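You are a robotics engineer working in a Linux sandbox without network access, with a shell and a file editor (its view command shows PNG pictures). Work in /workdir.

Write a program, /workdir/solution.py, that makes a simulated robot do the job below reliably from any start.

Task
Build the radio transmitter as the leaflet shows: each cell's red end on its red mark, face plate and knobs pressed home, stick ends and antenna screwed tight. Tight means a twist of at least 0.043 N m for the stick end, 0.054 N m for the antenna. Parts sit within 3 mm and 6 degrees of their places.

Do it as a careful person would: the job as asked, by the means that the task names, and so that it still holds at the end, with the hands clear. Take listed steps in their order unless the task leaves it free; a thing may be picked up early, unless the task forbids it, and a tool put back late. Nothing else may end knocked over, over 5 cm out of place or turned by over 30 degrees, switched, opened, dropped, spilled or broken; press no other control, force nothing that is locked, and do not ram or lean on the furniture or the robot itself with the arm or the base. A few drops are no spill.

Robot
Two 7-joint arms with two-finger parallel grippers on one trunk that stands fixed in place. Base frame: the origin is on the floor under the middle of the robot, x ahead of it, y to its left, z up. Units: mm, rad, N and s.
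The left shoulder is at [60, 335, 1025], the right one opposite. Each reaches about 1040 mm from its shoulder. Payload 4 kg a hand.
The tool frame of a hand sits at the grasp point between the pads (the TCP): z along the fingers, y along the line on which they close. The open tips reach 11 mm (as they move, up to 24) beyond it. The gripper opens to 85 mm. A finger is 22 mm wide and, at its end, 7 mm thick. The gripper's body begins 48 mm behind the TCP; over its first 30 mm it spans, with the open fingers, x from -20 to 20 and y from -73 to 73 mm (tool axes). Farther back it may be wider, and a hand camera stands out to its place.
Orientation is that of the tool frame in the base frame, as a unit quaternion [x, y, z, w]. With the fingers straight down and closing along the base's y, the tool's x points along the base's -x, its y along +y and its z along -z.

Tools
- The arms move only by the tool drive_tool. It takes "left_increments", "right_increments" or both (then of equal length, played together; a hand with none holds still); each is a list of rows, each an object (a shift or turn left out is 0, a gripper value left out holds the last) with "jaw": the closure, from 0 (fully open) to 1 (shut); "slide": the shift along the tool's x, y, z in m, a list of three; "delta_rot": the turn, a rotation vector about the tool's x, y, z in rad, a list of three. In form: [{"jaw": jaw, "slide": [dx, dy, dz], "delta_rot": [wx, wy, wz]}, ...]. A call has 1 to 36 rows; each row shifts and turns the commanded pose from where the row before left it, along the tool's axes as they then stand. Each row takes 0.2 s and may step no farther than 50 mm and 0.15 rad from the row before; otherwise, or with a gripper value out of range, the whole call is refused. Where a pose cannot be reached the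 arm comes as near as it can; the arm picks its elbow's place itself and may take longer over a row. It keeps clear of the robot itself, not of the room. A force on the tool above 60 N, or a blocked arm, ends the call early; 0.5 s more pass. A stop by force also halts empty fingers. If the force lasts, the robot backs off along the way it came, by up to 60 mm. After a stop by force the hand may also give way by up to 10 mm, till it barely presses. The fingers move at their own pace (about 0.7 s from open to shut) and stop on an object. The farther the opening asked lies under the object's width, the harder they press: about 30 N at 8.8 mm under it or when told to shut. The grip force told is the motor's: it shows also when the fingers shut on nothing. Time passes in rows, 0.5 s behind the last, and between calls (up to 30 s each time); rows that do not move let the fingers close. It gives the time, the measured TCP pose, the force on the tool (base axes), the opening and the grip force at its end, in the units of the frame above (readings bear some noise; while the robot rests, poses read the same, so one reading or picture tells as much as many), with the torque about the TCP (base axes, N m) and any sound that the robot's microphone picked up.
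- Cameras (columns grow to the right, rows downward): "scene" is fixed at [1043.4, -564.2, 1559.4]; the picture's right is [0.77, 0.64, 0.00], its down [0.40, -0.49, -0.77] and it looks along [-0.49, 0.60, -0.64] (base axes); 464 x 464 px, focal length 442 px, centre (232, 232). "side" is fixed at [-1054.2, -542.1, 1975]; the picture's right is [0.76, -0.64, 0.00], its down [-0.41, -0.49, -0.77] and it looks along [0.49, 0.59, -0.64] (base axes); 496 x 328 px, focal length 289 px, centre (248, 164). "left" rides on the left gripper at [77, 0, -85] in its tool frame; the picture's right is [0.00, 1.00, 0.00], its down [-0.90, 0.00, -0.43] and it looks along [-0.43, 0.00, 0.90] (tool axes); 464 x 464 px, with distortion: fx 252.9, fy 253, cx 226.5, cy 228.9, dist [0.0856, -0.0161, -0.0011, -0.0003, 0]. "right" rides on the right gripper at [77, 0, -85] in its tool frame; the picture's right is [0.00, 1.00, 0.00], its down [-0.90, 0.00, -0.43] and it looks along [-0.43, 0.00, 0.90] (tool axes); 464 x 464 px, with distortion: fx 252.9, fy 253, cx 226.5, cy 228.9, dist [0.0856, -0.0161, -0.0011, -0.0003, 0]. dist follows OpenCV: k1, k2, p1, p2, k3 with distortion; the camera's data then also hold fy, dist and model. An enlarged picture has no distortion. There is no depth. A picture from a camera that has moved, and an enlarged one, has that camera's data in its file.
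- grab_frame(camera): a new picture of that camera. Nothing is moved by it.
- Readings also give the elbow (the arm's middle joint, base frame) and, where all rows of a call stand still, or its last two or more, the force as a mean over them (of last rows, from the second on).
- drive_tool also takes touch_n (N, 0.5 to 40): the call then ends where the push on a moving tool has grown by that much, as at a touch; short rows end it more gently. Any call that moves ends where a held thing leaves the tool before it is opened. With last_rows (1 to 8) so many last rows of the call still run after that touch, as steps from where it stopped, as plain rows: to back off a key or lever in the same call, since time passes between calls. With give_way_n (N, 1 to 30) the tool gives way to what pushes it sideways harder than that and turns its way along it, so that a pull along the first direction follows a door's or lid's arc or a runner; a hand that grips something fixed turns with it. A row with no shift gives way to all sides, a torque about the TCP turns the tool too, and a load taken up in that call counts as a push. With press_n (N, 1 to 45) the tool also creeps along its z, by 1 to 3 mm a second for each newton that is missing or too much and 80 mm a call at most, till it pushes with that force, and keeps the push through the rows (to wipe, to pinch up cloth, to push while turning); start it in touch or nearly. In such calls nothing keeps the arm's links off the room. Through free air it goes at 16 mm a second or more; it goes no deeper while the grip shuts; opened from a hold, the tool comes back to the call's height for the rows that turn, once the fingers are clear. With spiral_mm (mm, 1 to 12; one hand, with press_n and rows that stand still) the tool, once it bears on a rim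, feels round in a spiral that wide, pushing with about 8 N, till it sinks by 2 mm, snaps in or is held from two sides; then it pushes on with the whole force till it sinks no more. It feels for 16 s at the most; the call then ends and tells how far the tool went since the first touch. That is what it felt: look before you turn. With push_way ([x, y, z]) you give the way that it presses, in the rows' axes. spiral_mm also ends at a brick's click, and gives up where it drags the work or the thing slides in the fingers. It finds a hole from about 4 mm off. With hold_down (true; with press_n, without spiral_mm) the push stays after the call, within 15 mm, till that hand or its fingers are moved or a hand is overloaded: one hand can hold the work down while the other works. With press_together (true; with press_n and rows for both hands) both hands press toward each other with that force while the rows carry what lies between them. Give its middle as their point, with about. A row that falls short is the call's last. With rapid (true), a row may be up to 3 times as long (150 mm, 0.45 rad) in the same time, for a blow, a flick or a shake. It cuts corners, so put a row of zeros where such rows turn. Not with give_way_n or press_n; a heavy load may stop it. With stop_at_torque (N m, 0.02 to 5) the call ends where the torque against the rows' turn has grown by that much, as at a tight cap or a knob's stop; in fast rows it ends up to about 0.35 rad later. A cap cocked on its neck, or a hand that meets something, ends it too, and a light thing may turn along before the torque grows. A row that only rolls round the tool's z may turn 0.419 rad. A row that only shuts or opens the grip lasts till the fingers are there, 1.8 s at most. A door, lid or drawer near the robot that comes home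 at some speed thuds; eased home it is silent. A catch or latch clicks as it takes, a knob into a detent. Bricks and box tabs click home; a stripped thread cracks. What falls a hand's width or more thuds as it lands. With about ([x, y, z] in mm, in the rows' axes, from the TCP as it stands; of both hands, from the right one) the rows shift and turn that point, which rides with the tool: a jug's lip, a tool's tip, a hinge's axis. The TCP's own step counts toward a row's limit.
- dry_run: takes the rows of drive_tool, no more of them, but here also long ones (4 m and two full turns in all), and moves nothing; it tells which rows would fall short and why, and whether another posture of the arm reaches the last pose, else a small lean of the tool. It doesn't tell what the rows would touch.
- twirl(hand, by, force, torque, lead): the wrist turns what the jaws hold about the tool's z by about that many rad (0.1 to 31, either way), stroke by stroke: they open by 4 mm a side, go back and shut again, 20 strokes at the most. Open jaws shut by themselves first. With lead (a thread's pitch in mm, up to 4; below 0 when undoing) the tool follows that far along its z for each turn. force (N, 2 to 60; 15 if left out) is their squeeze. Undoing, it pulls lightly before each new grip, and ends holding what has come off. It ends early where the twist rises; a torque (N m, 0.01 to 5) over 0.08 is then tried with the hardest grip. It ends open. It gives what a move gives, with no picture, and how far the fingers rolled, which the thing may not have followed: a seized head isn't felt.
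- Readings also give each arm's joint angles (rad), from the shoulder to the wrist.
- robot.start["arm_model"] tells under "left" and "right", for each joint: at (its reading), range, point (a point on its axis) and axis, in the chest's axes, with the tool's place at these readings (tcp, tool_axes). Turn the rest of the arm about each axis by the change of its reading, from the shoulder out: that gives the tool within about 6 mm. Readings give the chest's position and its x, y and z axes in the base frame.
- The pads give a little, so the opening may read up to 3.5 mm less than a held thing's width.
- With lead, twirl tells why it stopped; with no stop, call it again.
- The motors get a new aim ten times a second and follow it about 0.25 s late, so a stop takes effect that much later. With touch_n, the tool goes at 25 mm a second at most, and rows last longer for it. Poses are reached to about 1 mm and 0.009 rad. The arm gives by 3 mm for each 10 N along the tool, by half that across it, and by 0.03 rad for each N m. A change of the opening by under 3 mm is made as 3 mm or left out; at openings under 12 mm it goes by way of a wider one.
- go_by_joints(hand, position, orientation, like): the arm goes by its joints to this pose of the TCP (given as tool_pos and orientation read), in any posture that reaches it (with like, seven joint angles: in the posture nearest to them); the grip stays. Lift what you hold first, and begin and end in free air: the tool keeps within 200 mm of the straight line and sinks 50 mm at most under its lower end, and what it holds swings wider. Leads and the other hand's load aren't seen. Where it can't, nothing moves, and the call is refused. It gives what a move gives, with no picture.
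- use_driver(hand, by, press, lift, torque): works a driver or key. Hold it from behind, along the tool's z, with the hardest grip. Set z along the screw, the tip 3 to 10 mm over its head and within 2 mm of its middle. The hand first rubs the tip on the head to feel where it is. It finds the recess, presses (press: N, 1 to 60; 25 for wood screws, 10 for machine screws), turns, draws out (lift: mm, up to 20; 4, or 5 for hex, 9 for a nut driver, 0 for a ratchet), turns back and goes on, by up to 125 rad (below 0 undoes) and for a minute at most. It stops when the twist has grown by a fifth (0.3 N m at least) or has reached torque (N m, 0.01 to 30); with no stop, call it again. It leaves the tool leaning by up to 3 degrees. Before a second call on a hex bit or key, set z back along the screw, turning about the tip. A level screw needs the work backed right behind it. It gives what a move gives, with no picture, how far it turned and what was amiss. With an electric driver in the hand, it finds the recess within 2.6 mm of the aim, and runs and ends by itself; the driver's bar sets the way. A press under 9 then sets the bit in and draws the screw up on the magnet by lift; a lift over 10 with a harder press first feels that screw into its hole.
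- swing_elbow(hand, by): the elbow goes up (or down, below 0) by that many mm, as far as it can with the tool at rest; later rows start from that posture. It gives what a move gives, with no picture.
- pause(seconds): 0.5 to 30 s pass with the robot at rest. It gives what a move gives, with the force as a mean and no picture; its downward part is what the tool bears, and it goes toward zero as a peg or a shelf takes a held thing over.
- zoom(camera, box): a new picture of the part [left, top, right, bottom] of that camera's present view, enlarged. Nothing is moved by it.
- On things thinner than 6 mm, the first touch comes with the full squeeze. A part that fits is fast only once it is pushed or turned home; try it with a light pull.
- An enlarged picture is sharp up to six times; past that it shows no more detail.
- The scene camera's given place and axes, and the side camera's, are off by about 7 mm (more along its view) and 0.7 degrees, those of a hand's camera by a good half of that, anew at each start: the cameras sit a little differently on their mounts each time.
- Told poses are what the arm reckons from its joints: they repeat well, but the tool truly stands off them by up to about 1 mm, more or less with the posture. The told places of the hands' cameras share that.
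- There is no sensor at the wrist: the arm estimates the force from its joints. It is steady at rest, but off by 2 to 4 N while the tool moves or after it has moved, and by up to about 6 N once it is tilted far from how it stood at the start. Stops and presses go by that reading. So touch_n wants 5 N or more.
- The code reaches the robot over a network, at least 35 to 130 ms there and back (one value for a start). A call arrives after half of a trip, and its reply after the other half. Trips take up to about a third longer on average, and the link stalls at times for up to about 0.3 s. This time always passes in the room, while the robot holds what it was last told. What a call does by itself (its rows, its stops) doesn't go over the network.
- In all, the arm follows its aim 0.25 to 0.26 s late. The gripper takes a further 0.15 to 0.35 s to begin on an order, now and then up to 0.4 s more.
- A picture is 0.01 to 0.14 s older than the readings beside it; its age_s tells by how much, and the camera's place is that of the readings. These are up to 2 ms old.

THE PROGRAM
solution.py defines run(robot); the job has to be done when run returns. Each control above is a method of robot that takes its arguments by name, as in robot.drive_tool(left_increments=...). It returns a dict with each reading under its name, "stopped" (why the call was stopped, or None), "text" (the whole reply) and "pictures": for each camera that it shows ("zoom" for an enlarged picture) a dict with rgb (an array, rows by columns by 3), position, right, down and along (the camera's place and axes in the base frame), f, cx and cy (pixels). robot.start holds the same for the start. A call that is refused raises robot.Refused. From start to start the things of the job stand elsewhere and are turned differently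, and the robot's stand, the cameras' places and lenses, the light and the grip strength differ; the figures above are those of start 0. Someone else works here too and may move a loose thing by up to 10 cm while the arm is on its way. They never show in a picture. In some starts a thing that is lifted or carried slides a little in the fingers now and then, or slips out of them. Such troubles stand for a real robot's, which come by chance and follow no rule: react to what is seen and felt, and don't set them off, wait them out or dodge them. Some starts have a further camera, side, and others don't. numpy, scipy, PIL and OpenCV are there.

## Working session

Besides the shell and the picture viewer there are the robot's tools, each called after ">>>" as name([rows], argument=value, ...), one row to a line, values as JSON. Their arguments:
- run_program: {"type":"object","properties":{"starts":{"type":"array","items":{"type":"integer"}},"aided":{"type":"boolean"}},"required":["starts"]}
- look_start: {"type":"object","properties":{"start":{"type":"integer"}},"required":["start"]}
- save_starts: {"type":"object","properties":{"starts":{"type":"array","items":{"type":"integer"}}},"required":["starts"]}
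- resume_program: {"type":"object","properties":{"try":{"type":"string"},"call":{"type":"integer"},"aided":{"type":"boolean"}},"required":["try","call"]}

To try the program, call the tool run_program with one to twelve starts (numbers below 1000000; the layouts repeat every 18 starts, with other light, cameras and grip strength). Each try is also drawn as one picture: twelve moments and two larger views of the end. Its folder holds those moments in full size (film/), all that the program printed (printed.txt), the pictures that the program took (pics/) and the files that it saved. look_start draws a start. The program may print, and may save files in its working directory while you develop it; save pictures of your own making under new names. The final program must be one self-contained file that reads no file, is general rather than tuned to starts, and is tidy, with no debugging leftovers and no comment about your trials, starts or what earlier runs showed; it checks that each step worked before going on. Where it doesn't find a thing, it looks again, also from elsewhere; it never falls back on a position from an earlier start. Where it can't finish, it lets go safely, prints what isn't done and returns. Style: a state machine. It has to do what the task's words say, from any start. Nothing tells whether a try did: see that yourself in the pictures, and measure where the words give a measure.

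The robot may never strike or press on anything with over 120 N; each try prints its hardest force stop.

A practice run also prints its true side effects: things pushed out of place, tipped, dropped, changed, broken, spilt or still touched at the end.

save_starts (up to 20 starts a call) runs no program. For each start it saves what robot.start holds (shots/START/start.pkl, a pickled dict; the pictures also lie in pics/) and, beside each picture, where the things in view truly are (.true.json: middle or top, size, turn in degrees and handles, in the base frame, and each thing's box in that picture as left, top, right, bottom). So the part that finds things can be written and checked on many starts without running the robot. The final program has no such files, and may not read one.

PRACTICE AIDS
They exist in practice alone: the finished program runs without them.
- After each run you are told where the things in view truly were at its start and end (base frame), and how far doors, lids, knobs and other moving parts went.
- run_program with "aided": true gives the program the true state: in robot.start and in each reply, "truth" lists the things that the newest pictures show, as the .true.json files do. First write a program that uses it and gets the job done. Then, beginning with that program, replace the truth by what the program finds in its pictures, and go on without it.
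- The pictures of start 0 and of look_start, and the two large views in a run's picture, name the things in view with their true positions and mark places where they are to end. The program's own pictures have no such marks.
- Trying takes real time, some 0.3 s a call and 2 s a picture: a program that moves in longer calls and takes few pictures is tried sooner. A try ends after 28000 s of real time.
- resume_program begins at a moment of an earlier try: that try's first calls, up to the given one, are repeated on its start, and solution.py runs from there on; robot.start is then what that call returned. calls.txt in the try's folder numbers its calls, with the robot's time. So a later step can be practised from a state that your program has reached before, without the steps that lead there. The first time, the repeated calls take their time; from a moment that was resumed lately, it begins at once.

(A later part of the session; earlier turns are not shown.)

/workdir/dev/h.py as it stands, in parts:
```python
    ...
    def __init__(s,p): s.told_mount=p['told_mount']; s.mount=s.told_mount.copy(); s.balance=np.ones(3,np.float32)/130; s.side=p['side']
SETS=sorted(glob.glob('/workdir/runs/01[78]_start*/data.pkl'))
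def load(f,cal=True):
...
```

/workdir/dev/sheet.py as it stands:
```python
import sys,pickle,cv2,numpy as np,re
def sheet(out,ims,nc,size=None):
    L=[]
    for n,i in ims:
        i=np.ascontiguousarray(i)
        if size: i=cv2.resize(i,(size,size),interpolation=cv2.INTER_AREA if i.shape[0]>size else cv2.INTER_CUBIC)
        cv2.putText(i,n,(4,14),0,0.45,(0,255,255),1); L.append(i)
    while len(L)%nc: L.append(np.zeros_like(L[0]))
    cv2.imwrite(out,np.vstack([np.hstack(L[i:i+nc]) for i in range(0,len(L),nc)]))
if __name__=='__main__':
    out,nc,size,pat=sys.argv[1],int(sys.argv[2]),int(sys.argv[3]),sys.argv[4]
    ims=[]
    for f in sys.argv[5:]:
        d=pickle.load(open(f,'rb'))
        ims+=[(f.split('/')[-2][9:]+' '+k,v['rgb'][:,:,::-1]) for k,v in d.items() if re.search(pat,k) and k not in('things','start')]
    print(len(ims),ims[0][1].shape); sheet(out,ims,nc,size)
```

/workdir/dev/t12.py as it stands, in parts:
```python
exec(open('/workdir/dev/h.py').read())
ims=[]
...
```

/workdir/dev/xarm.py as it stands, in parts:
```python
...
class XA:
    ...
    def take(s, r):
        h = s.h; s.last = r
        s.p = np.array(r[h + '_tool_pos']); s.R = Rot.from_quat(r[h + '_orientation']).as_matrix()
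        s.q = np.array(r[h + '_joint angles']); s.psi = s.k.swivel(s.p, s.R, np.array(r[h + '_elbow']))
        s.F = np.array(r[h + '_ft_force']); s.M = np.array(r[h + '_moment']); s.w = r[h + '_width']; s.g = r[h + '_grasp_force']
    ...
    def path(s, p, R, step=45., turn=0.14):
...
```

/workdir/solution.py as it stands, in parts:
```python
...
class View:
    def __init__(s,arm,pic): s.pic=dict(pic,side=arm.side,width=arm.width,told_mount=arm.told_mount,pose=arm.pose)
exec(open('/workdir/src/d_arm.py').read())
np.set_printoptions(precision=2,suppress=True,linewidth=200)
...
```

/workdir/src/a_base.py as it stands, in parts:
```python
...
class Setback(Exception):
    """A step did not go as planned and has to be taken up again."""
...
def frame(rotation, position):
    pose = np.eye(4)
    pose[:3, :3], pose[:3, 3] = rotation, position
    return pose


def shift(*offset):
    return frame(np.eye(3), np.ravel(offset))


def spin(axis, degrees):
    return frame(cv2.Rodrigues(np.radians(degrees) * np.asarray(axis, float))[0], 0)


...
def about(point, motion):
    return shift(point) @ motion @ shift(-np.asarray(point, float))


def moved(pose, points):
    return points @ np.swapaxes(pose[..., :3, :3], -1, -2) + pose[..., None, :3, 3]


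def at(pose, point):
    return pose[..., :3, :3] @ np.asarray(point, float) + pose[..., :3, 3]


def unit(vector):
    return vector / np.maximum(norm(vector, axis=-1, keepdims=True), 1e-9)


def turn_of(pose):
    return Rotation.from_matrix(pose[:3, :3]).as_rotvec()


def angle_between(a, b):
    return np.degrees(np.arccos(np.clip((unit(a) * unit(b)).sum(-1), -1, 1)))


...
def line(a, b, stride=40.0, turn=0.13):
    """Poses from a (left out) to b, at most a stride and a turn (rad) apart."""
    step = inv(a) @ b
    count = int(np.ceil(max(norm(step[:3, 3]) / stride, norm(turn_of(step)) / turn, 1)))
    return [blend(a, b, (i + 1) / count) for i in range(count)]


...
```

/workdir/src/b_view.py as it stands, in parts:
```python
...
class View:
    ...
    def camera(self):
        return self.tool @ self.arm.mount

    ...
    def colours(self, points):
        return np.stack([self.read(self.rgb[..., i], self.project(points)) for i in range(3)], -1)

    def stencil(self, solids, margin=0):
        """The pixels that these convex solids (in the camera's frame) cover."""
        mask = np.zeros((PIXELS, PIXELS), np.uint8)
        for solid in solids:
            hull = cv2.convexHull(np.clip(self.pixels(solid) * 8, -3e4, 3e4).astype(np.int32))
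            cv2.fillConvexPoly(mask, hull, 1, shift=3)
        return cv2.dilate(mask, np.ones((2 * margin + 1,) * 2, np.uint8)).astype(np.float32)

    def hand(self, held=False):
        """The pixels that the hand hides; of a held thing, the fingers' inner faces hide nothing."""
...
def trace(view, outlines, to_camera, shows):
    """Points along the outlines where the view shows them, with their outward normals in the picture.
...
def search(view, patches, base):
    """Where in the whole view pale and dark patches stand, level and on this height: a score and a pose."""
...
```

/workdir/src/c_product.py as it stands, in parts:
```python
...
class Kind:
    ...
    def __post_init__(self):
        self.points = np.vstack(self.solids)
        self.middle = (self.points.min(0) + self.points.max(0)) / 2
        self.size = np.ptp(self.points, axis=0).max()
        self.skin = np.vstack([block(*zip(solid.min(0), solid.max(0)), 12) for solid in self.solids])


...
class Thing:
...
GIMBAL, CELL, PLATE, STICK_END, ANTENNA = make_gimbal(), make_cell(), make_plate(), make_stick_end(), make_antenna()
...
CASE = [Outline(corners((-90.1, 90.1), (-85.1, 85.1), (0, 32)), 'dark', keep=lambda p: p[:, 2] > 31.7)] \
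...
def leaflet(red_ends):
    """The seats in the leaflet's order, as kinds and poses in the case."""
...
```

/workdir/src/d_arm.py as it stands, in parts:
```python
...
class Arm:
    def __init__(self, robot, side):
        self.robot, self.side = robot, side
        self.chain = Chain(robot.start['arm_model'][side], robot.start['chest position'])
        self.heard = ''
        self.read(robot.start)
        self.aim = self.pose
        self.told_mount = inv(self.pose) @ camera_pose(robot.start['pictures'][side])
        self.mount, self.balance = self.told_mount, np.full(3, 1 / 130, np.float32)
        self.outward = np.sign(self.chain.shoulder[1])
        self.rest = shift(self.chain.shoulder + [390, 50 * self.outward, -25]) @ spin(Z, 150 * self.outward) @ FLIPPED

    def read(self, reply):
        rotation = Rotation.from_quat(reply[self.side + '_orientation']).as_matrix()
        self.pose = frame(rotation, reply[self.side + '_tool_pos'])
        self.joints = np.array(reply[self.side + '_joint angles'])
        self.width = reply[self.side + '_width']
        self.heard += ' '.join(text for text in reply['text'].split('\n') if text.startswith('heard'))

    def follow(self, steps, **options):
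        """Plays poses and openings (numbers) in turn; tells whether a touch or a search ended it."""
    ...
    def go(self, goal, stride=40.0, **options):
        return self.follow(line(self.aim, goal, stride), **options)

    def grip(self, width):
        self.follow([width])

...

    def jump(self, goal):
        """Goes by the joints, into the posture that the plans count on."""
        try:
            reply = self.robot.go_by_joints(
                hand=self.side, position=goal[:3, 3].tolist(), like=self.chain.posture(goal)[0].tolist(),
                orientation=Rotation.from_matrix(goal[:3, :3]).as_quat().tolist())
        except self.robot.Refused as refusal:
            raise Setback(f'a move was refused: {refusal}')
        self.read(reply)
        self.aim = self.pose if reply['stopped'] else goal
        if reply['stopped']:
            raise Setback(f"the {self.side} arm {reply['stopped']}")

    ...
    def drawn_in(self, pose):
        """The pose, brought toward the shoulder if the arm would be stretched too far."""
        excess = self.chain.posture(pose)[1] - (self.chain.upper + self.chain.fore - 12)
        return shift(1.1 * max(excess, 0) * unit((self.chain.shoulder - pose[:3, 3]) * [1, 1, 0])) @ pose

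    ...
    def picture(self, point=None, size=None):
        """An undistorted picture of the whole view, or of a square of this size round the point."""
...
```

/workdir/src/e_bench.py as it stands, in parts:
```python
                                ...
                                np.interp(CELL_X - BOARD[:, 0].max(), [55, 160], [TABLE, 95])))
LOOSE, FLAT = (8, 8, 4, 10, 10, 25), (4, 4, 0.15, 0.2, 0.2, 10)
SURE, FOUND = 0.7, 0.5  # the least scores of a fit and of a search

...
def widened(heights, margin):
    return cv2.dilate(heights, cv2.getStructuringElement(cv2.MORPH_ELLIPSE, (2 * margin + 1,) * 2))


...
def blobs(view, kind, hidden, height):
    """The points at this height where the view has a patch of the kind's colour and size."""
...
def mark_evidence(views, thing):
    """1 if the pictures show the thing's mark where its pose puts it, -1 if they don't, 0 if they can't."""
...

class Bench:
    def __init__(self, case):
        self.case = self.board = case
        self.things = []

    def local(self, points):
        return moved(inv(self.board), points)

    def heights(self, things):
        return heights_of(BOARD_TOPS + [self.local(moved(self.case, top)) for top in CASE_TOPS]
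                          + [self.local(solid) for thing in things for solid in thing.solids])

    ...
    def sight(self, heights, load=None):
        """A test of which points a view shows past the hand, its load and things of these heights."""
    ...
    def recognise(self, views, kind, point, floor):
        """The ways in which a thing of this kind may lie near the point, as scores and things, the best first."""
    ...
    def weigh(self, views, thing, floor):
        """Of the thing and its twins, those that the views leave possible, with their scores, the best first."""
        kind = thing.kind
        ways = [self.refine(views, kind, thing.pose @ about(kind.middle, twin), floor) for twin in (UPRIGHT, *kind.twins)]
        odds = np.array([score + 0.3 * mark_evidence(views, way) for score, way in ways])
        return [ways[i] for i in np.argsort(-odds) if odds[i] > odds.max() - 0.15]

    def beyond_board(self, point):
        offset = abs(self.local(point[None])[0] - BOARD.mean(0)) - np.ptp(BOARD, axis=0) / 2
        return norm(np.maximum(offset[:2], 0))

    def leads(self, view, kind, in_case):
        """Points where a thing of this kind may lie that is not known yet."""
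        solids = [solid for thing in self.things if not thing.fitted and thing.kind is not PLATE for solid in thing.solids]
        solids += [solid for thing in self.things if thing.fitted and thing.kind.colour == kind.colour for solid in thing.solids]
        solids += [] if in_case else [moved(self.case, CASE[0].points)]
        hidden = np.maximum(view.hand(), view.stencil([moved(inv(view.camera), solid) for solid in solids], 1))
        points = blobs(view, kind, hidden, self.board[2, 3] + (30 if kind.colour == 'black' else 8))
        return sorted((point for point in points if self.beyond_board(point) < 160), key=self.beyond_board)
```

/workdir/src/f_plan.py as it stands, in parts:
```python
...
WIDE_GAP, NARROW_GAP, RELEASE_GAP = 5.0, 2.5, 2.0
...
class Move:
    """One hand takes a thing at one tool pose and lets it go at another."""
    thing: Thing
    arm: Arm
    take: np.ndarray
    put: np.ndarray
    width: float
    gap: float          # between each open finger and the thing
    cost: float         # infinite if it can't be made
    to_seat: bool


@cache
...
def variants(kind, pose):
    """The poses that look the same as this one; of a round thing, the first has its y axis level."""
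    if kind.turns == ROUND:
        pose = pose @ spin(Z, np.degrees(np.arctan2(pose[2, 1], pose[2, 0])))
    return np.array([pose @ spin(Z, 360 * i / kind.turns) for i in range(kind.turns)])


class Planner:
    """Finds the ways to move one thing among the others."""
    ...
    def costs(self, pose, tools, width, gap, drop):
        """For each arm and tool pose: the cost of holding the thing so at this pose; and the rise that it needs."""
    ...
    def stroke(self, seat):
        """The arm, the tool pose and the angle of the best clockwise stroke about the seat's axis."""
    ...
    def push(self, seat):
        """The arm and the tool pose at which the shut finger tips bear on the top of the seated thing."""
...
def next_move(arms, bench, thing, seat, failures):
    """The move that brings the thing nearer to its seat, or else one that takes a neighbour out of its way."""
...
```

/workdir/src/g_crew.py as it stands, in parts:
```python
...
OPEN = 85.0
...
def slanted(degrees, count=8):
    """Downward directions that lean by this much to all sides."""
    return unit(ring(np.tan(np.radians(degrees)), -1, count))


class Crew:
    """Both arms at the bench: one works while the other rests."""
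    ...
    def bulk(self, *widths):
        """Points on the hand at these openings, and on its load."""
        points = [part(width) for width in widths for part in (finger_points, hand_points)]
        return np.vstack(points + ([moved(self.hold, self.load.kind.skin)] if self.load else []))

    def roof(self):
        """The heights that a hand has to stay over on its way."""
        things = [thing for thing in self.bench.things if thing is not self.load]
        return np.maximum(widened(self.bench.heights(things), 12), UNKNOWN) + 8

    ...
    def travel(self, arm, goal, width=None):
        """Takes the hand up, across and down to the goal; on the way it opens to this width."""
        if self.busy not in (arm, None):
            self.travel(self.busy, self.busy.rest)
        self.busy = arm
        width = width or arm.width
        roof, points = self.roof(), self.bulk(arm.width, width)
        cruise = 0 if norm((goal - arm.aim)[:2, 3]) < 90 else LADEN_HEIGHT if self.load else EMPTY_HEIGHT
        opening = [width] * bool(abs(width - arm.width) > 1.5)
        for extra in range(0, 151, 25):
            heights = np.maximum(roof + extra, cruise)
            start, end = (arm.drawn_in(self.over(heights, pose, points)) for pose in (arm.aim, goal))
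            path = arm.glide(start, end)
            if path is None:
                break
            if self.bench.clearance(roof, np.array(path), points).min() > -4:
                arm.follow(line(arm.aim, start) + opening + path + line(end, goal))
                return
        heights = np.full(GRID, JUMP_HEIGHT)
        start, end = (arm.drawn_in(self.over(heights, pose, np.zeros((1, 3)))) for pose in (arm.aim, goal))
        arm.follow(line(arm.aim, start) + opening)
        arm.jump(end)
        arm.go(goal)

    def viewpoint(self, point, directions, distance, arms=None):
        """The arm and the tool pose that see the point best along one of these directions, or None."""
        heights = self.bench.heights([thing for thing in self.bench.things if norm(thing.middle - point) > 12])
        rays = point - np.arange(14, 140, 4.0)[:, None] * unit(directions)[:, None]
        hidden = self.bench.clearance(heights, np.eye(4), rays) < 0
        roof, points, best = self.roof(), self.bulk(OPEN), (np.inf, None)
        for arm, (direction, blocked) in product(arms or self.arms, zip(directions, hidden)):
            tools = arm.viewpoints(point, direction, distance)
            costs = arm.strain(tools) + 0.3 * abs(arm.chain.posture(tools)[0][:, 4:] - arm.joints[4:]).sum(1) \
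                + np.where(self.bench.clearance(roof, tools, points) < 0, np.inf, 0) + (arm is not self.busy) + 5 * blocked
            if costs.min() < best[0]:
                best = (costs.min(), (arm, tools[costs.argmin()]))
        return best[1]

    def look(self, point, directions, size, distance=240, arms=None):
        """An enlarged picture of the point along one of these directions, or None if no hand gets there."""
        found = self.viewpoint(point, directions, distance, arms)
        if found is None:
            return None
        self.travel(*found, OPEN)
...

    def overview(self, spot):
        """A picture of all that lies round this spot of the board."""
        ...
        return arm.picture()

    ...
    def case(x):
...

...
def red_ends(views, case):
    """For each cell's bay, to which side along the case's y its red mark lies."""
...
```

```bash
cd /workdir && df -h /workdir | tail -1 && du -sh runs && cat > src/h_job.py <<'EOF'
# ---------------------------------------------------------------- the job

PATIENCE = 14  # moves and setbacks that one step may take
# spreads of the fits: of a thing that was seen before, of one in the hand, of the case, of a seated thing
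NEARBY, IN_HAND = (4, 4, 0.2, 0.3, 0.3, 8), (1.5, 0.3, 1.5, 0.7, 5, 0.7)
IN_NEST, IN_SEAT = (1.5, 1.5, 0.3, 0.1, 0.1, 1), (0.8, 0.8, 1, 1.5, 1.5, 2)
# spots of the board to look from, and whether to look into the case and off the board too
SURVEY_SPOTS = [((-125, y), False) for y in (220, 70, -80, -230)] \
    + [((x, side * y), True) for x, side in ((-50, 1), (-200, -1)) for y in (-290, -145, 0, 145, 290)]
SMALL_KINDS = (GIMBAL, ANTENNA, CELL, DISPLAY, RADIO, MENU_KNOB, STICK_END, TRIM_KNOB)


class State(Enum):
    CALIBRATE = auto()
    CHOOSE = auto()
    SURVEY = auto()
    INSPECT = auto()
    PLAN = auto()
    PICK = auto()
    CARRY = auto()
    SET_DOWN = auto()
    INSERT = auto()
    PRESS = auto()
    SCREW = auto()
    CHECK = auto()
    REVIEW = auto()
    RECOVER = auto()
    FINISH = auto()
    DONE = auto()


@dataclass(eq=False)
class Step:
    """A step of the leaflet: a kind of part, its seat in the case, and how far the work on it has come."""
    kind: Kind
    seat: np.ndarray
    thing: Thing = None
    fastened: bool = False
    tries: int = 0

    @property
    def done(self):
        return self.thing is not None and self.thing.fitted


def deviation(thing, seat):
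    """How far the thing stands beside and over its seat, and by how many degrees it is turned from it."""
    kind = thing.kind
    way = thing.middle - at(seat, kind.middle)
    if kind.turns == ROUND:
        angle = angle_between(thing.pose[:3, 2], seat[:3, 2])
    else:
        angle = min(np.degrees(norm(turn_of(inv(pose) @ thing.pose))) for pose in variants(kind, seat))
    return norm(way[:2]), way[2], angle


def frame_size(kind):
    """The side of a picture that shows this kind with some room round it."""
    return 1.3 * kind.size + 45


class Job:
    def __init__(self, robot):
        self.robot, self.crew = robot, Crew(robot)
        self.steps, self.step, self.move, self.target = [], Step(None, None), None, None
        self.failures = []
        self.reviewed = False

    @property
    def bench(self):
        return self.crew.bench

    @property
    def seat(self):
        return self.bench.case @ self.step.seat

    def planner(self, thing):
        return Planner(self.crew.arms, self.bench, thing)

    def run(self):
        state = State.CALIBRATE
        while state is not State.DONE:
            try:
                state = getattr(self, state.name.lower())()
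            except (Setback, ValueError, self.robot.Refused) as setback:
                print(f'{state.name.lower()}: {setback}')
                self.step.tries += 1
                state = State.RECOVER if self.step.tries <= PATIENCE else State.FINISH

    # ------------------------------------------------------------ finding out

    def calibrate(self):
        views = self.crew.calibrate()
        self.steps = [Step(kind, seat) for kind, seat in leaflet(red_ends(views, self.bench.case))]
        return State.CHOOSE

    def choose(self):
        step = next((step for step in self.steps if not step.done), None)
        if not self.reviewed and (step is None or step.kind is PLATE):
            return State.REVIEW
        if step is None:
            return State.FINISH
        if step is not self.step:
            self.step, self.failures = step, []
        if step.thing not in self.bench.things:
            loose = [thing for thing in self.bench.things if thing.kind is step.kind and not thing.fitted]
            if not loose:
                return State.SURVEY
            step.thing = min(loose, key=lambda thing: norm(thing.middle - self.seat[:3, 3]))
        return State.INSPECT

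    def missing(self, kind):
        return sum(step.kind is kind for step in self.steps) > sum(thing.kind is kind for thing in self.bench.things)

    def lose(self, thing):
        """The thing is not where it was, so nothing is known any more of those that lie loose."""
        self.bench.things = [other for other in self.bench.things if other.fitted]
        raise Setback(f'the {thing.kind.name} is not where it was')

    def survey(self):
        for spot, thorough in SURVEY_SPOTS:
            if any(self.missing(step.kind) for step in self.steps):
                view = self.crew.overview(spot)
                if self.missing(PLATE):
                    self.find_plate(view)
                for kind in SMALL_KINDS:
                    for point in self.bench.leads(view, kind, thorough):
                        if self.missing(kind):
                            self.follow_lead(view.arm, kind, point)
        if not any(thing.kind is self.step.kind and not thing.fitted for thing in self.bench.things):
            self.step.tries += 3
            raise Setback(f'the {self.step.kind.name} is not to be seen')
        return State.CHOOSE

    def find_plate(self, view):
        score, pose = max((search(view, PLATE.outlines[1:], self.bench.case[2, 3] + height) for height in range(-12, 49, 12)),
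                          key=lambda found: found[0])
        if score > FOUND:
            self.bench.things.append(Thing(PLATE, fit([view], PLATE.outlines, pose, (3, 3, 3, 2, 2, 3))[0]))

    def follow_lead(self, arm, kind, point):
        view = arm.picture(point, frame_size(kind))
        score, thing = self.bench.recognise([view], kind, point, self.bench.floor())[0]
        whole = view.shows(moved(inv(view.camera) @ thing.pose, kind.points)).mean() > 0.9
        if score > SURE and whole and all(norm(thing.middle - other.middle) > 10 for other in self.bench.things):
            self.bench.things.append(thing)

    def inspect(self):
        """Finds just how the part lies, from two sides, and from more while it may be the other way round."""
        thing, crew = self.step.thing, self.crew
        kind, point, floor = thing.kind, thing.middle, self.bench.floor(thing)
        size = frame_size(kind)
        first = crew.look(point, slanted(14), size)
        if first is None:
            self.lose(thing)
        others = np.vstack([slanted(14), slanted(28)])
        others = others[angle_between(others, point - first.camera[:3, 3]) > 25]
        views = [view for view in (first, crew.look(point, others, size, arms=[first.arm])) if view]
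        ways = self.bench.weigh(views, thing, floor)
        if ways[0][0] < 0.9:
            ways = max(ways, self.bench.recognise(views, kind, point, floor), key=lambda found: found[0][0])
        if ways[0][0] < SURE:
            self.lose(thing)
        for facing in [way.pose[:3, :3] @ kind.mark.facing for _, way in ways if kind.mark]:
            if len(ways) > 1 and abs(facing[2]) < 0.7:
                directions = np.vstack([slanted(45, 16), slanted(58, 16)])
                view = crew.look(point, directions[unit(directions) @ facing < -0.6], size, 210, [first.arm])
                views += [view] * bool(view)
                ways = self.bench.weigh(views, ways[0][1], floor)
        thing.pose = ways[0][1].pose
        return State.PLAN

    def plan(self):
        step = self.step
        kind, (beside, over, angle) = step.kind, deviation(step.thing, self.seat)
        if beside < 2.5 and angle < 5 and over < 2.5 and (kind.fastening == 'set' or step.fastened):
            return self.accept()
        step.tries += 1
        if step.tries > PATIENCE:
            return State.FINISH
        if beside < 2.5 and angle < 5 and over < kind.spare + 0.5 * kind.entry and kind.fastening != 'set':
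            return State[kind.fastening.upper()]
        self.move = next_move(self.crew.arms, self.bench, step.thing, self.seat, self.failures)
        return State.PICK

    def locate_case(self, view):
        """Follows the case, which may slide a little in its nest; the fitted plate stands for it."""
        crew, bench = self.crew, self.bench
        plate = next((thing for thing in bench.things if thing.kind is PLATE and thing.fitted), None)
        outlines, base = (PLATE.outlines, plate.pose) if plate else (CASE, bench.case)
        load = crew.load and Thing(crew.load.kind, view.tool @ crew.hold)
        heights = widened(bench.heights([thing for thing in bench.things if thing is not crew.load]), 2)
        pose, support = fit([view], outlines, base, IN_NEST, shows=bench.sight(heights, load))
        if support > 0.45:
            bench.move_case(pose @ inv(base))

    def locate_load(self, view):
        """Finds how the thing sits in the fingers, in which it may have slid or turned."""
        crew = self.crew
        kind, middle = crew.load.kind, at(crew.hold, crew.load.kind.middle)

        def attempt(x, z, turn):
            guess = view.tool @ shift(x, 0, z) @ about(middle, spin(Y, turn)) @ crew.hold
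            return fit([view], kind.outlines, guess, IN_HAND, axes=view.tool, shows=lambda _, local: view.shows(local, True))

        pose, support = attempt(0, 0, 0)
        if support < SURE:
            others = (attempt(*slip) for slip in product((-5, 0, 5), (0, 5), (-12, 0, 12)))
            pose, support = max((pose, support + 0.1), *others, key=lambda found: found[1])
        if support < 0.5:
            raise Setback(f'the {kind.name} does not sit in the fingers as it should')
        crew.hold = inv(view.tool) @ pose

    # ------------------------------------------------------------ handling

    def pick(self):
        move, crew = self.move, self.crew
        arm, thing, kind = move.arm, move.thing, move.thing.kind
        self.target = inv(self.bench.case) @ move.put @ inv(move.take) @ thing.pose
        if kind is PLATE:
            crew.stand_off(arm, move.put, 80)
            self.locate_case(arm.picture(self.seat[:3, 3], 230))
        crew.stand_off(arm, move.take, 45)
        pose, support = fit([arm.picture(thing.middle, frame_size(kind))], kind.outlines, thing.pose, NEARBY,
                            shows=self.bench.sight(self.bench.floor(thing)))
        if support < 0.5:
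            self.failures.append(move.take)
            self.lose(thing)
        move.take, thing.pose = pose @ inv(thing.pose) @ move.take, pose
        hover, opening = self.planner(thing).hover(pose, move.take, move.width), move.width + 2 * move.gap
        crew.travel(arm, hover, opening)
        arm.go(move.take, 4, touch_n=7)
        if arm.pose[2, 3] < move.take[2, 3] + 3.5:
            arm.grip(0)
        if abs(arm.width + 1 - move.width) > 3.5:
            self.failures.append(move.take)
            arm.follow([opening + 3] + line(arm.aim, hover))
            raise Setback(f'the fingers did not close on the {kind.name}')
        error = (inv(arm.pose) @ move.take)[:3, 3]
        crew.load, crew.hold = thing, shift(error * [1, 0, 1]) @ inv(move.take) @ pose
        self.step.fastened = False
        arm.go(hover, 12)
        return State.CARRY

    def put_pose(self):
        """The tool pose that brings the held thing to where it is meant to go."""
        return self.bench.case @ self.target @ inv(self.crew.hold)

    def carry(self):
        """Takes the thing over its place, and corrects for what the camera shows there."""
        move, crew = self.move, self.crew
        arm, kind, planner = move.arm, move.thing.kind, self.planner(move.thing)

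        def hover():
            return planner.hover(self.bench.case @ self.target, self.put_pose(), move.width)

        crew.travel(arm, hover())
        for _ in range(4):
            view = arm.picture(at(arm.pose @ crew.hold, kind.middle), max(frame_size(kind), 125))
            self.locate_load(view)
            if move.to_seat and kind is not PLATE:
                self.locate_case(view)
            cost, rise = planner.costs(self.bench.case @ self.target, self.put_pose()[None], move.width, 1, kind.drop + 1.5)
            if not np.isfinite(cost[crew.arms.index(arm), 0]):
                raise Setback(f'the {kind.name} has slid too far in the fingers')
            change = inv(arm.pose) @ hover()
            arm.go(hover(), 15)
            if norm(change[:3, 3]) < 3.5 and norm(turn_of(change)) < 0.06:
                break
        move.rise = rise[0]
        return State.INSERT if move.to_seat else State.SET_DOWN

    def let_go(self, gap):
        crew, move = self.crew, self.move
        arm, thing = move.arm, move.thing
        thing.pose, crew.load = arm.pose @ crew.hold, None
        arm.grip(move.width + 2 * gap)
        arm.go(self.planner(thing).hover(thing.pose, arm.aim, move.width), 15)

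    def lower(self, tool):
        """Sets the held thing down by feel, at about this tool pose."""
        self.move.arm.go(shift(0, 0, 10) @ tool, 4, touch_n=7) or self.move.arm.go(shift(0, 0, -1) @ tool, 1.5, touch_n=5)
        self.let_go(self.move.gap)

    def set_down(self):
        self.lower(self.put_pose())
        self.failures = []
        return State.INSPECT

    def insert(self):
        move, arm, kind = self.move, self.move.arm, self.step.kind
        level = shift(0, 0, kind.spare) @ self.put_pose()
        arm.heard, self.reviewed = '', False

        def entered():
            return 'snap' in arm.heard or arm.pose[2, 3] - level[2, 3] < max(0.55 * kind.entry, move.rise + 1.5)

        arm.settle(shift(0, 0, kind.entry + 4) @ level)
        arm.go(shift(0, 0, move.rise - 1) @ level, 1.5, touch_n=6)
        if not entered():
            arm.press(12, spiral_mm=4)
        if not self.crew.holds(move.width):
            raise Setback(f'the {kind.name} has left the fingers')
        if not entered():
            self.failures.append(move.take)
            arm.go(shift(0, 0, 15) @ arm.aim, 8)
            raise Setback(f'the {kind.name} does not go in')
        if kind.fastening == 'press':
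            self.step.fastened = any('snap' in arm.heard or (arm.press(force) and False) for force in (16, 22)) \
                or 'snap' in arm.heard
        self.let_go(RELEASE_GAP)
        return State.CHECK if kind.fastening == 'set' or self.step.fastened else State[kind.fastening.upper()]

    def press(self):
        """Presses the part home with the shut finger tips, till it snaps in."""
        step = self.step
        arm, tool = self.planner(step.thing).push(self.seat)
        self.crew.travel(arm, shift(0, 0, 16) @ tool, 10)
        arm.grip(0)
        arm.heard = ''
        arm.go(shift(0, 0, -5) @ tool, 2, touch_n=6)
        for force in (26, 36):
            if 'snap' not in arm.heard:
                arm.press(force)
        depth = tool[2, 3] - arm.pose[2, 3]
        arm.go(shift(0, 0, 25) @ tool, 10)
        step.fastened = 'snap' in arm.heard or abs(depth) < 2.5
        if not step.fastened:
            raise Setback(f'the {step.kind.name} does not snap in')
        return State.CHECK

    def strokes(self, count, angle, left):
        """Turns the part on by strokes; it stands so many turns over its seat. The first ones press it on."""
        kind, crew = self.step.kind, self.crew
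        arm, tool, widest = self.planner(self.step.thing).stroke(self.seat)
        pitch, opening, angle = kind.thread[1], kind.widths[1] + 8, min(angle, widest)
        tool, axis = inv(self.bench.case) @ tool, self.step.seat[:3, 3]
        crew.travel(arm, self.planner(self.step.thing).hover(self.seat, shift(0, 0, left * pitch) @ self.bench.case @ tool,
                                                             kind.widths[1]), opening)
        self.locate_case(arm.picture(self.seat[:3, 3], 150))
        for i in range(count):
            height = max(left - i * angle / 360, 0) * pitch
            arc = [self.bench.case @ shift(0, 0, height) @ about(axis, spin(Z, -turn)) @ tool
                   for turn in np.linspace(0, angle, int(angle / 8) + 2)]
            if i == 0 and arm.go(arc[0], 3, touch_n=7) and arm.pose[2, 3] > arc[0][2, 3] + 3:
                raise Setback(f'the fingers do not get round the {kind.name}')
            if i < 3 and left:
                arm.follow([arc[0], 0])
                arm.press(4, arc[1:])
            else:
                arm.follow([arc[0], 0] + arc[1:])
            if not crew.holds(kind.widths[1]):
                raise Setback(f'the {kind.name} is not between the fingers')
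            arm.follow([opening] + (arc[-2::-1] if i + 1 < count else line(arm.aim, shift(0, 0, 30) @ arc[-1], 15)))

    def screw(self):
        raise NotImplementedError

    # ------------------------------------------------------------ making sure

    def seated(self, view, step):
        """Whether the picture shows the step's part in its seat, the right way round."""
        seat = self.bench.case @ step.seat
        pose, support = fit([view], step.kind.outlines, seat, IN_SEAT, (2, 1.5, 1, 0.7),
                            shows=self.bench.sight(self.bench.floor(step.thing)))
        found = Thing(step.kind, pose)
        beside, over, angle = deviation(found, seat)
        return support > 0.6 and np.hypot(beside, over) < 2.5 and angle < 5 and mark_evidence([view], found) >= 0

    def accept(self):
        self.step.thing.pose, self.step.thing.fitted = self.seat, True
        return State.CHOOSE

    def check(self):
        kind = self.step.kind
        self.step.thing.pose = self.seat
        view = self.crew.look(self.step.thing.middle, slanted(25), frame_size(kind), 210, [self.crew.busy])
        if view is None or not self.seated(view, self.step):
            raise Setback(f'the {kind.name} does not seem to be in its place')
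        return self.accept()

    def review(self):
        """Looks over the inner parts before the plate hides them, and over the outer ones at the end."""
        self.reviewed = True
        plate = next(i for i, step in enumerate(self.steps) if step.kind is PLATE)
        view = self.crew.look(at(self.bench.case, [0, 0, 25]), slanted(12), 240, 300)
        if view:
            self.locate_case(view)
            steps = self.steps[plate:] if self.steps[plate].done else self.steps[:plate]
            for step in [step for step in steps if not self.seated(view, step)]:
                step.thing.fitted = False
        return State.CHOOSE

    def recover(self):
        """Puts back what the hand still holds, and takes the step up again."""
        crew, move = self.crew, self.move
        if crew.load:
            move.arm.grip(0)
            if not crew.holds(move.width):
                crew.load = None
                self.lose(move.thing)
            crew.travel(move.arm, self.planner(move.thing).hover(move.thing.pose, move.take, move.width))
            self.lower(move.take)
        return State.CHOOSE if self.steps else State.CALIBRATE

    def finish(self):
        """Lets go of all, clears the hands away, and tells what is not done."""
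        crew = self.crew
        for action in (self.recover, crew.put_down, crew.withdraw):
            try:
                action()
            except (Setback, ValueError, self.robot.Refused) as setback:
                print(f'finish: {setback}')
        undone = [step.kind.name for step in self.steps if not step.done] if self.steps else ['all parts']
        print('Not fitted: ' + ', '.join(undone) if undone else 'The transmitter is built.')
        return State.DONE


def run(robot):
    Job(robot).run()
EOF
```

```text
/dev/vda        252G  2.5G   79G   3% /
941M	runs
```

```bash
cd /workdir && python - <<'EOF'
def sub(p,a,b):
    s=open(p).read(); assert s.count(a)==1,(p,a,s.count(a)); open(p,'w').write(s.replace(a,b))
sub('src/c_product.py',"        self.skin = ","        self.spare = self.thread[0] * self.thread[1]  # the thread's length\n        self.skin = ")
sub('src/f_plan.py',"    to_seat: bool\n","    to_seat: bool\n    rise: float = 0.0   # how far over its place the thing has to be let go\n")
sub('src/d_arm.py','''    def grip(self, width):''','''    def settle(self, goal):
        """Goes to the goal, and again while the tool stands beside it."""
        for _ in range(3):
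            self.go(goal, 8)
            if norm((self.pose - goal)[:2, 3]) < 0.5:
                return

    def grip(self, width):''')
sub('src/d_arm.py','''    def jump(self, goal):''','''    def snaps_under(self, *forces):
        """Pushes with these forces in turn till a snap has been heard, and tells whether one has."""
        for force in forces:
            if 'snap' not in self.heard:
                self.press(force)
        return 'snap' in self.heard

    def holds(self, width):
        return abs(self.width + 1 - width) < 3.5

    def jump(self, goal):''')
s=open('src/e_bench.py').read()
i=s.index('    def leads(')
s=s[:i]+'''    def leads(self, view, kind, thorough):
        """Points where a thing of this kind may lie that is not known yet; at first only on the bare board."""
        known = [thing for thing in self.things if not thorough or thing.kind.colour == kind.colour
                 or not (thing.fitted or thing.kind is PLATE)]
        solids = [solid for thing in known for solid in thing.solids] + [moved(self.case, CASE[0].points)] * (not thorough)
        hidden = np.maximum(view.hand(), view.stencil([moved(inv(view.camera), solid) for solid in solids], 1))
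        points = blobs(view, kind, hidden, self.board[2, 3] + (30 if kind.colour == 'black' else 8))
        return sorted((point for point in points if self.beyond_board(point) < (160 if thorough else 35)),
                      key=self.beyond_board)


'''
open('src/e_bench.py','w').write(s)
sub('src/e_bench.py','''    def heights(self, things):''','''    def move_case(self, motion):
        self.case = motion @ self.case
        for thing in self.things:
            if thing.fitted:
                thing.pose = motion @ thing.pose

    def heights(self, things):''')
sub('src/e_bench.py','''class Bench:''','''def flute_pattern(view, kind, seat):
    """The light and dark of the flutes that face the camera, along the girth of the seated part."""
    _, radius, low, high = kind.flutes
    pose = fit([view], kind.outlines, seat, IN_SEAT)[0]
    x, y, _ = at(inv(seat), view.camera[:3, 3])
    angles, heights = np.meshgrid(np.arctan2(y, x) + np.linspace(-0.9, 0.9, 100), np.linspace(low, high, 12))
    points = np.stack([radius * np.cos(angles), radius * np.sin(angles), heights], -1)
    profile = np.nan_to_num(view.colours(moved(pose, points))).sum((0, 2))
    return unit(gaussian_filter1d(profile, 1.5) - gaussian_filter1d(profile, 7))


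class Bench:''')
sub('src/e_bench.py','''LOOSE, FLAT = (8, 8, 4, 10, 10, 25), (4, 4, 0.15, 0.2, 0.2, 10)
''','''# spreads of the fits: of a new thing, of one that lies flat, of one seen before, ...
LOOSE, FLAT, NEARBY = (8, 8, 4, 10, 10, 25), (4, 4, 0.15, 0.2, 0.2, 10), (4, 4, 0.2, 0.3, 0.3, 8)
# ... of one in the hand, of one in its seat, and of the case
IN_HAND, IN_SEAT, IN_NEST = (1.5, 0.3, 1.5, 0.7, 5, 0.7), (0.8, 0.8, 1, 1.5, 1.5, 2), (1.5, 1.5, 0.3, 0.1, 0.1, 1)
''')
s=open('src/f_plan.py').read(); open('src/f_plan.py','w').write(s.rstrip('\n')+'\n\n\n')
s=open('src/g_crew.py').read(); open('src/g_crew.py','w').write(s.rstrip('\n')+'\n\n\n')
sub('src/g_crew.py',"norm((goal - arm.aim)[:2, 3]) < 90","norm((goal - arm.aim)[:3, 3]) < 110")
sub('src/g_crew.py','''    def viewpoint(self,''','''    def stand_off(self, arm, tool, distance):
        """Takes the open hand to where it looks at what it would hold at this tool pose."""
        self.travel(arm, arm.drawn_in(self.over(self.roof(), tool @ shift(0, 0, -distance), self.bulk(OPEN))), OPEN)

    def put_down(self):
        """Lowers the load, if there is one, till it rests on something, and lets it go."""
        if self.load:
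            self.load = None
            self.busy.go(shift(0, 0, -200) @ self.busy.aim, 4, touch_n=6)
            self.busy.grip(self.busy.width + 10)

    def withdraw(self):
        if self.busy and self.bench:
            self.travel(self.busy, self.busy.rest, OPEN)

    def viewpoint(self,''')
sub('src/g_crew.py',"            self.travel(self.busy, self.busy.rest)\n","            self.withdraw()\n")
p='src/h_job.py'
s=open(p).read()
i=s.index('# spreads of the fits'); j=s.index('# spots of the board'); s=s[:i]+s[j:]
s=s.replace("    SCREW = auto()\n","    SCREW = auto()\n    TEST = auto()\n")
s=s.replace("    fastened: bool = False\n","    turns: float = 0.0  # that are left to screw\n    fastened: bool = False\n")
s=s.replace("self.crew.holds(move.width)","arm.holds(move.width)").replace("crew.holds(move.width)","move.arm.holds(move.width)")
s=s.replace("if abs(arm.width + 1 - move.width) > 3.5:","if not arm.holds(move.width) or arm.width > opening - 2:")
i=s.index("        if kind.fastening == 'press':\n            self.step.fastened = any("); j=s.index("    # ------------------------------------------------------------ making sure")
s=s[:i]+'''        self.step.turns = kind.thread[0]
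        self.step.fastened = kind.fastening == 'set' or (kind.fastening == 'press' and arm.snaps_under(16, 22))
        self.let_go(RELEASE_GAP)
        return State.CHECK if self.step.fastened else State[kind.fastening.upper()]

    def press(self):
        """Presses the part home with the shut finger tips."""
        step = self.step
        arm, tool = self.planner(step.thing).push(self.seat)
        self.crew.travel(arm, shift(0, 0, 16) @ tool, 10)
        arm.grip(0)
        arm.heard = ''
        arm.go(shift(0, 0, -5) @ tool, 2, touch_n=6)
        step.fastened = arm.snaps_under(26, 36) or abs(arm.pose[2, 3] - tool[2, 3]) < 1.5
        arm.go(shift(0, 0, 25) @ tool, 10)
        if not step.fastened:
            raise Setback(f'the {step.kind.name} does not snap in')
        return State.CHECK

    def screw(self):
        """Turns the part down its thread and somewhat farther; once it is tight, the pads slip on it."""
        arm, tool, angle = self.planner(self.step.thing).stroke(self.seat)
        self.turn(arm, tool, angle, int(np.ceil((self.step.turns + 0.5) * 360 / angle)))
        return State.TEST

    def turn(self, arm, tool, angle, count):
        """Makes so many clockwise strokes from this tool pose; the first ones press the part onto its thread."""
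        step, bench, kind = self.step, self.bench, self.step.kind
        pitch, width = kind.thread[1], kind.widths[1]
        hover = self.planner(step.thing).hover(shift(0, 0, kind.spare) @ self.seat, tool, width)
        tool = inv(self.seat) @ tool
        self.crew.travel(arm, hover, width + 8)
        self.locate_case(arm.picture(step.thing.middle, 150))
        for stroke in range(count):
            arc = [self.seat @ shift(0, 0, step.turns * pitch) @ spin(Z, -turn) @ tool
                   for turn in np.linspace(0, angle, int(angle / 8) + 2)]
            if stroke == 0 and arm.go(arc[0], 3, touch_n=7) and arm.pose[2, 3] > arc[0][2, 3] + 3:
                raise Setback(f'the fingers do not get round the {kind.name}')
            if stroke < 3 and step.turns:
                arm.follow([arc[0], 0])
                arm.press(4, arc[1:])
            else:
                arm.follow([arc[0], 0] + arc[1:])
            gripped = arm.holds(width)
            arm.follow([width + 8] + arc[-2::-1])
            if not gripped:
                raise Setback(f'the {kind.name} is not between the fingers')
            step.turns = max(step.turns - angle / 360, 0)
        arm.go(hover, 15)

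    def test(self):
        """The part is tight if its flutes stay where they are through a stroke that would put them out of step."""
        step, crew, kind = self.step, self.crew, self.step.kind
        step.thing.pose = self.seat
        arm, tool, angle = self.planner(step.thing).stroke(self.seat)
        pitch, point = 360 / kind.flutes[0], at(self.seat, [0, 0, 10])
        viewpoint = crew.viewpoint(point, np.vstack([slanted(45, 12), slanted(55, 12)]), 190, [arm])
        if viewpoint is None:
            raise Setback(f'the {kind.name} cannot be seen from the side')

        def pattern():
            crew.travel(*viewpoint, OPEN)
            return flute_pattern(arm.picture(point, 70), kind, self.seat)

        before = pattern()
        self.turn(arm, tool, (np.floor(angle / pitch - 0.5) + 0.5) * pitch, 1)
        step.fastened = pattern() @ before > 0.3
        if not step.fastened:
            step.turns = 1.0
            raise Setback(f'the {kind.name} is not tight yet')
        return State.CHECK

'''+s[j:]
s=s.replace("if beside < 2.5 and angle < 5 and over < 2.5 and (kind.fastening == 'set' or step.fastened):","if beside < 2.5 and angle < 5 and over < 2.5 and (step.fastened or kind.fastening == 'set'):")
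open(p,'w').write(s)
EOF
cat > dev/wrap.py <<'EOF'


# ================= dev only
import pickle, time, traceback
np.set_printoptions(precision=1, suppress=True, linewidth=220)
class Dev:
    log=None; time=0; truth=[]; hook=None; calls=0; replay=False
def L(*a):
    print(*a, file=Dev.log, flush=True)
def D(p): return '%s y%.1f t%.1f'%(p[:3,3],np.degrees(np.arctan2(p[1,0],p[0,0])),angle_between(p[:3,2],Z))
def TR(kind,point):
    c=[t for t in Dev.truth or [] if kind.name in t['name']]
    if not c: return ''
    t=min(c,key=lambda t:norm(t['centre']-point)); return 'TRUE d%s y%.0f t%.0f'%(point-t['centre'],t['yaw'],t['tilt'])
class Recorder:
    def __init__(s,robot):
        s.r=robot; s.Refused=robot.Refused; s.start=robot.start; s.f=None if Dev.replay else open('rec.pkl','wb')
        if s.f: pickle.dump(dict(robot.start),s.f)
    def __getattr__(s,name):
        def call(**kw):
            Dev.calls+=1
            try: r=getattr(s.r,name)(**kw)
            except s.Refused as e:
                if s.f: pickle.dump((name,str(e)),s.f); s.f.flush()
                raise
            if s.f:
                q=dict(r); q['pictures']={k:dict(p,rgb=cv2.imencode('.png',p['rgb'])[1]) for k,p in (r.get('pictures') or {}).items()}
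                pickle.dump((name,q),s.f); s.f.flush()
            Dev.time=r.get('time',Dev.time)
            if r.get('truth'): Dev.truth=r['truth']
            Dev.last=r
            return r
        return call
def wrap(owner,name,after):
    f=owner[name] if isinstance(owner,dict) else getattr(owner,name)
    def g(*a,**k):
        r=f(*a,**k); after(r,*a,**k); return r
    if isinstance(owner,dict): owner[name]=g
    else: setattr(owner,name,g)
def state_logger(name):
    f=getattr(Job,name)
    def g(s):
        L('%s #%d t%.0f %s'%(name.upper(),Dev.calls,Dev.time,s.step.kind.name if s.step.kind else ''))
        try: return f(s)
        except Setback as e: L('  SETBACK',e); raise
        except Exception as e: L('  ERROR',traceback.format_exc()); raise
    setattr(Job,name,g)
for _s in State:
    if _s is not State.DONE: state_logger(_s.name.lower())
_follow=Arm.follow
def follow(s,steps,**o):
    goal=([p for p in steps if np.ndim(p)] or [s.aim])[-1]; h=s.heard
    try: return _follow(s,steps,**o)
    finally:
        r=Dev.last; ex=[l for l in r['text'].split('\n') if l and not l.startswith(('left_','right_','time','chest','left joints','right joints'))]
        L('    .%s n%d %s e%s a%.1f F%s w%.1f %s %s'%(s.side[0],len(steps),s.pose[:3,3],(s.pose-goal)[:3,3],np.degrees(norm(turn_of(inv(goal)@s.pose))),np.array(r.get(s.side+'_ft_force')),s.width,' '.join('%s=%s'%(k[:5],v) for k,v in o.items() if k!='push_way'),' | '.join(e[:70] if 'commanded pose now' in e else e[:200] for e in ex)))
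Arm.follow=follow
wrap(Arm,'jump',lambda r,s,g:L('    .%s JUMP %s'%(s.side[0],s.pose[:3,3])))
G=globals()
def after_fit(r,views,outlines,pose,spread,*a,**k):
    import sys
    who=sys._getframe(2).f_code.co_name
    if who in('pick','locate_case','seated','attempt','flute_pattern','find_plate'):
        c=np.vstack([o.points for o in outlines]).mean(0); kind=[q for q in SMALL_KINDS+(PLATE,) if q.outlines is outlines]
        L('   fit %s %s sup %.2f d%s r%s'%(who,kind[0].name if kind else 'case',r[1],at(r[0],c)-at(pose,c),np.degrees(turn_of(r[0]@inv(pose)))),TR(kind[0],at(r[0],kind[0].middle)) if kind else '')
        if Dev.hook: Dev.hook(who,views,outlines,r[0],k.get('shows',View.shows),r[1])
wrap(G,'fit',after_fit)
def after_ways(r,s,views,kind,*a):
    kind=getattr(kind,'kind',kind)
    L('   ways',kind.name,len(views),' ; '.join('%.2f %s'%(sc,D(shift(t.middle)@frame(t.pose[:3,:3],0))) for sc,t in r),TR(kind,r[0][1].middle))
    if Dev.hook: Dev.hook('ways',views,kind.outlines,r[0][1].pose,View.shows,r[0][0])
wrap(Bench,'weigh',after_ways)
wrap(G,'next_move',lambda m,*a:L('   move %s %s w%d gap%.1f c%.1f seat=%s lean %.0f>%.0f take%s put%s'%(m.thing.kind.name,m.arm.side,m.width,m.gap,m.cost,m.to_seat,angle_between(m.take[:3,2],-Z),angle_between(m.put[:3,2],-Z),m.take[:3,3],m.put[:3,3])))
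wrap(G,'fit_mount_and_case',lambda r,arm,f,v,g:L('   mount',arm.side,len(v),(inv(arm.told_mount)@arm.mount)[:3,3],np.degrees(turn_of(inv(arm.told_mount)@arm.mount)),'case',D(r),'bal',1/arm.balance))
wrap(G,'red_ends',lambda r,*a:L('   red',r))
def after_pattern(r,*a):
    L('   pattern corr %.2f peak %d'%(r@getattr(Dev,'pat',r),round(abs(np.fft.rfft(r,2000))[20:].argmax()*2*np.pi/2000/(1.8/99)+20*2*np.pi/2000/(1.8/99)))); Dev.pat=r
wrap(G,'flute_pattern',after_pattern)
_run=run
def run(robot):
    Dev.log=Dev.log or open('log.txt','w'); t0=time.time()
    try: _run(Recorder(robot))
    finally: L('END t%.0f calls %d real %.0f cpu %.0f'%(Dev.time,Dev.calls,time.time()-t0,time.process_time()))
EOF
cat > dev/build.sh <<'EOF'
#!/bin/sh
cd /workdir; if [ "$1" = final ]; then cat src/*.py > solution.py; else cat src/*.py dev/wrap.py $1 > solution.py; fi; python -m py_compile solution.py && wc -l solution.py
EOF
chmod +x dev/build.sh; dev/build.sh; python -m pyflakes solution.py 2>/dev/null | head
cat > dev/replay.py <<'EOF'
import sys,pickle,glob,os,re,io
sys.path.insert(0,'/workdir/dev')
from sheet import sheet
class Done(BaseException): pass
class Fake:
    class Refused(Exception): pass
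    def __init__(s,run,upto=1e9):
        s.f=open(run+'/rec.pkl','rb'); s.start=pickle.load(s.f); s.n=0; s.upto=upto
    def __getattr__(s,name):
        def call(**kw):
            s.n+=1
            try: n,r=pickle.load(s.f)
            except EOFError: raise Done('end')
            if n!=name or s.n>s.upto: raise Done('diverged at %d: %s vs %s'%(s.n,name,n))
            if isinstance(r,str): raise s.Refused(r)
            r['pictures']={k:dict(p,rgb=cv2.imdecode(p['rgb'],1)) for k,p in r['pictures'].items()}
            return r
        return call
def show(v,outlines=(),pose=None,shows=None,k=1.5):
    im=cv2.resize(np.ascontiguousarray((255*(v.rgb/255)**0.8).astype(np.uint8)[:,:,::-1]),None,fx=k,fy=k,interpolation=cv2.INTER_CUBIC)
    if outlines:
        for _,P,px,n in trace(v,outlines,inv(v.camera)@pose,shows or View.shows):
            for p in px: cv2.circle(im,tuple(((p+0.5)*k*16-8).astype(int).tolist()),18,(0,255,255),-1,cv2.LINE_AA,4)
    return im
def load_program(run,current):
    fs=sorted(glob.glob('/workdir/src/*.py'))+['/workdir/dev/wrap.py'] if current else [run+'/solution.py']
    for f in fs: exec(compile(open(f).read(),f,'exec'),globals())
def replay(run_dir,upto=1e9,log=None):
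    Dev.replay=True; Dev.log=log or io.StringIO(); Dev.calls=0
    try: globals()['run'](Fake(run_dir,upto))
    except Done as e: print(e)
if __name__=='__main__':
    # replay.py RUN pattern lo hi [cur] : overlay sheet of the fits between two calls
    rd=glob.glob('/workdir/runs/'+sys.argv[1])[0]; pat,lo,hi=sys.argv[2],int(sys.argv[3]),int(sys.argv[4])
    load_program(rd,len(sys.argv)>5); ims={}
    def hook(who,views,outlines,pose,shows,sup):
        if re.search(pat,who) and lo<=Dev.calls<=hi:
            for i,v in enumerate(views):
                key=(who,id(v.rgb) if who=='ways' else Dev.calls,i,id(outlines))
                if key not in ims or who=='ways' or sup>ims[key][2]: ims[key]=('%d %s %.2f'%(Dev.calls,who,sup),show(v,outlines,pose,shows),sup,v)
    Dev.hook=hook; replay(rd,hi,open('/workdir/v/replay.txt','w'))
    ims=[v[:2] for v in ims.values()]; n=len(ims); nc=2 if n<=4 else 3 if n<=9 else 4 if n<=16 else 5 if n<=25 else 6
    print(n); sheet('/workdir/v/a.png',ims,min(nc,n),min(696,1500//nc))
EOF
```

```text
1850 solution.py
```

```bash
cd /workdir && cat > dev/limit.py <<'EOF'
_rec=Job.recover
def recover(s):
    Dev.n=getattr(Dev,'n',0)+1
    if Dev.n>6: raise SystemError('dev limit')
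    return _rec(s)
Job.recover=recover
EOF
dev/build.sh dev/limit.py
```

```text
1856 solution.py
```

>>> run_program(starts=[0], aided=true)

```text
start 0: the program ran to its end; ended at 1264 s after 552 calls; force stops 0; side effects: none; picture: runs/020_start0/film.png
truly, at the start (base frame, mm): stick gimbal middle [528.0, -151.0, 778.0], turned 56.0 degrees; stick gimbal middle [765.0, -220.0, 778.0], turned -94.0 degrees; radio module middle [705.0, -270.0, 762.0], turned -6.0 degrees; display module middle [689.0, -192.0, 765.0], turned -43.0 degrees; round cell middle [570.0, -204.0, 761.0], turned 0.0 degrees; round cell middle [570.0, -266.0, 761.0], turned -180.0 degrees; stick end middle [609.0, -127.0, 759.0], turned 28.0 degrees; stick end middle [660.0, -277.0, 759.0], turned 163.0 degrees; trim knob middle [534.0, 237.0, 760.0], turned 114.0 degrees; trim knob middle [597.0, 191.0, 760.0], turned 18.0 degrees; face plate middle [710.0, 200.0, 774.0], turned -90.0 degrees; menu knob middle [565.0, 22.0, 760.0], turned 162.0 degrees; antenna middle [780.0, -277.0, 796.0], turned -90.0 degrees; folded teal t-shirt middle [638.0, -435.0, 771.0], turned -89.0 degrees; folded teal t-shirt middle [647.0, -442.0, 750.0], turned -91.0 degrees; gear grease jar middle [590.0, 370.0, 769.0], turned -90.0 degrees
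truly, at the end (base frame, mm): stick gimbal middle [715.0, -53.0, 782.0], turned -1.0 degrees; stick gimbal middle [716.0, 42.0, 782.0], turned -1.0 degrees; radio module middle [715.0, -5.0, 766.0], turned 89.0 degrees; display module middle [620.0, 0.0, 769.0], turned -91.0 degrees; round cell middle [665.0, 36.0, 771.0], turned -91.0 degrees; round cell middle [664.0, -45.0, 771.0], turned -91.0 degrees; stick end middle [716.0, 42.0, 811.0], turned -129.0 degrees; stick end middle [715.0, -53.0, 811.0], turned -138.0 degrees; trim knob middle [758.0, -68.0, 797.0], turned -168.0 degrees; trim knob middle [759.0, 56.0, 797.0], turned -52.0 degrees; face plate middle [685.0, -5.0, 795.0], turned -91.0 degrees; menu knob middle [621.0, -66.0, 797.0], turned 44.0 degrees; antenna middle [759.0, -6.0, 832.0], turned 14.0 degrees; gear grease jar middle [590.0, 370.0, 769.0], turned -90.0 degrees; canopy polish bottle middle [665.0, 370.0, 789.0], turned -90.0 degrees; folded teal t-shirt middle [638.0, -435.0, 771.0], turned -89.0 degrees
The transmitter is built.
```

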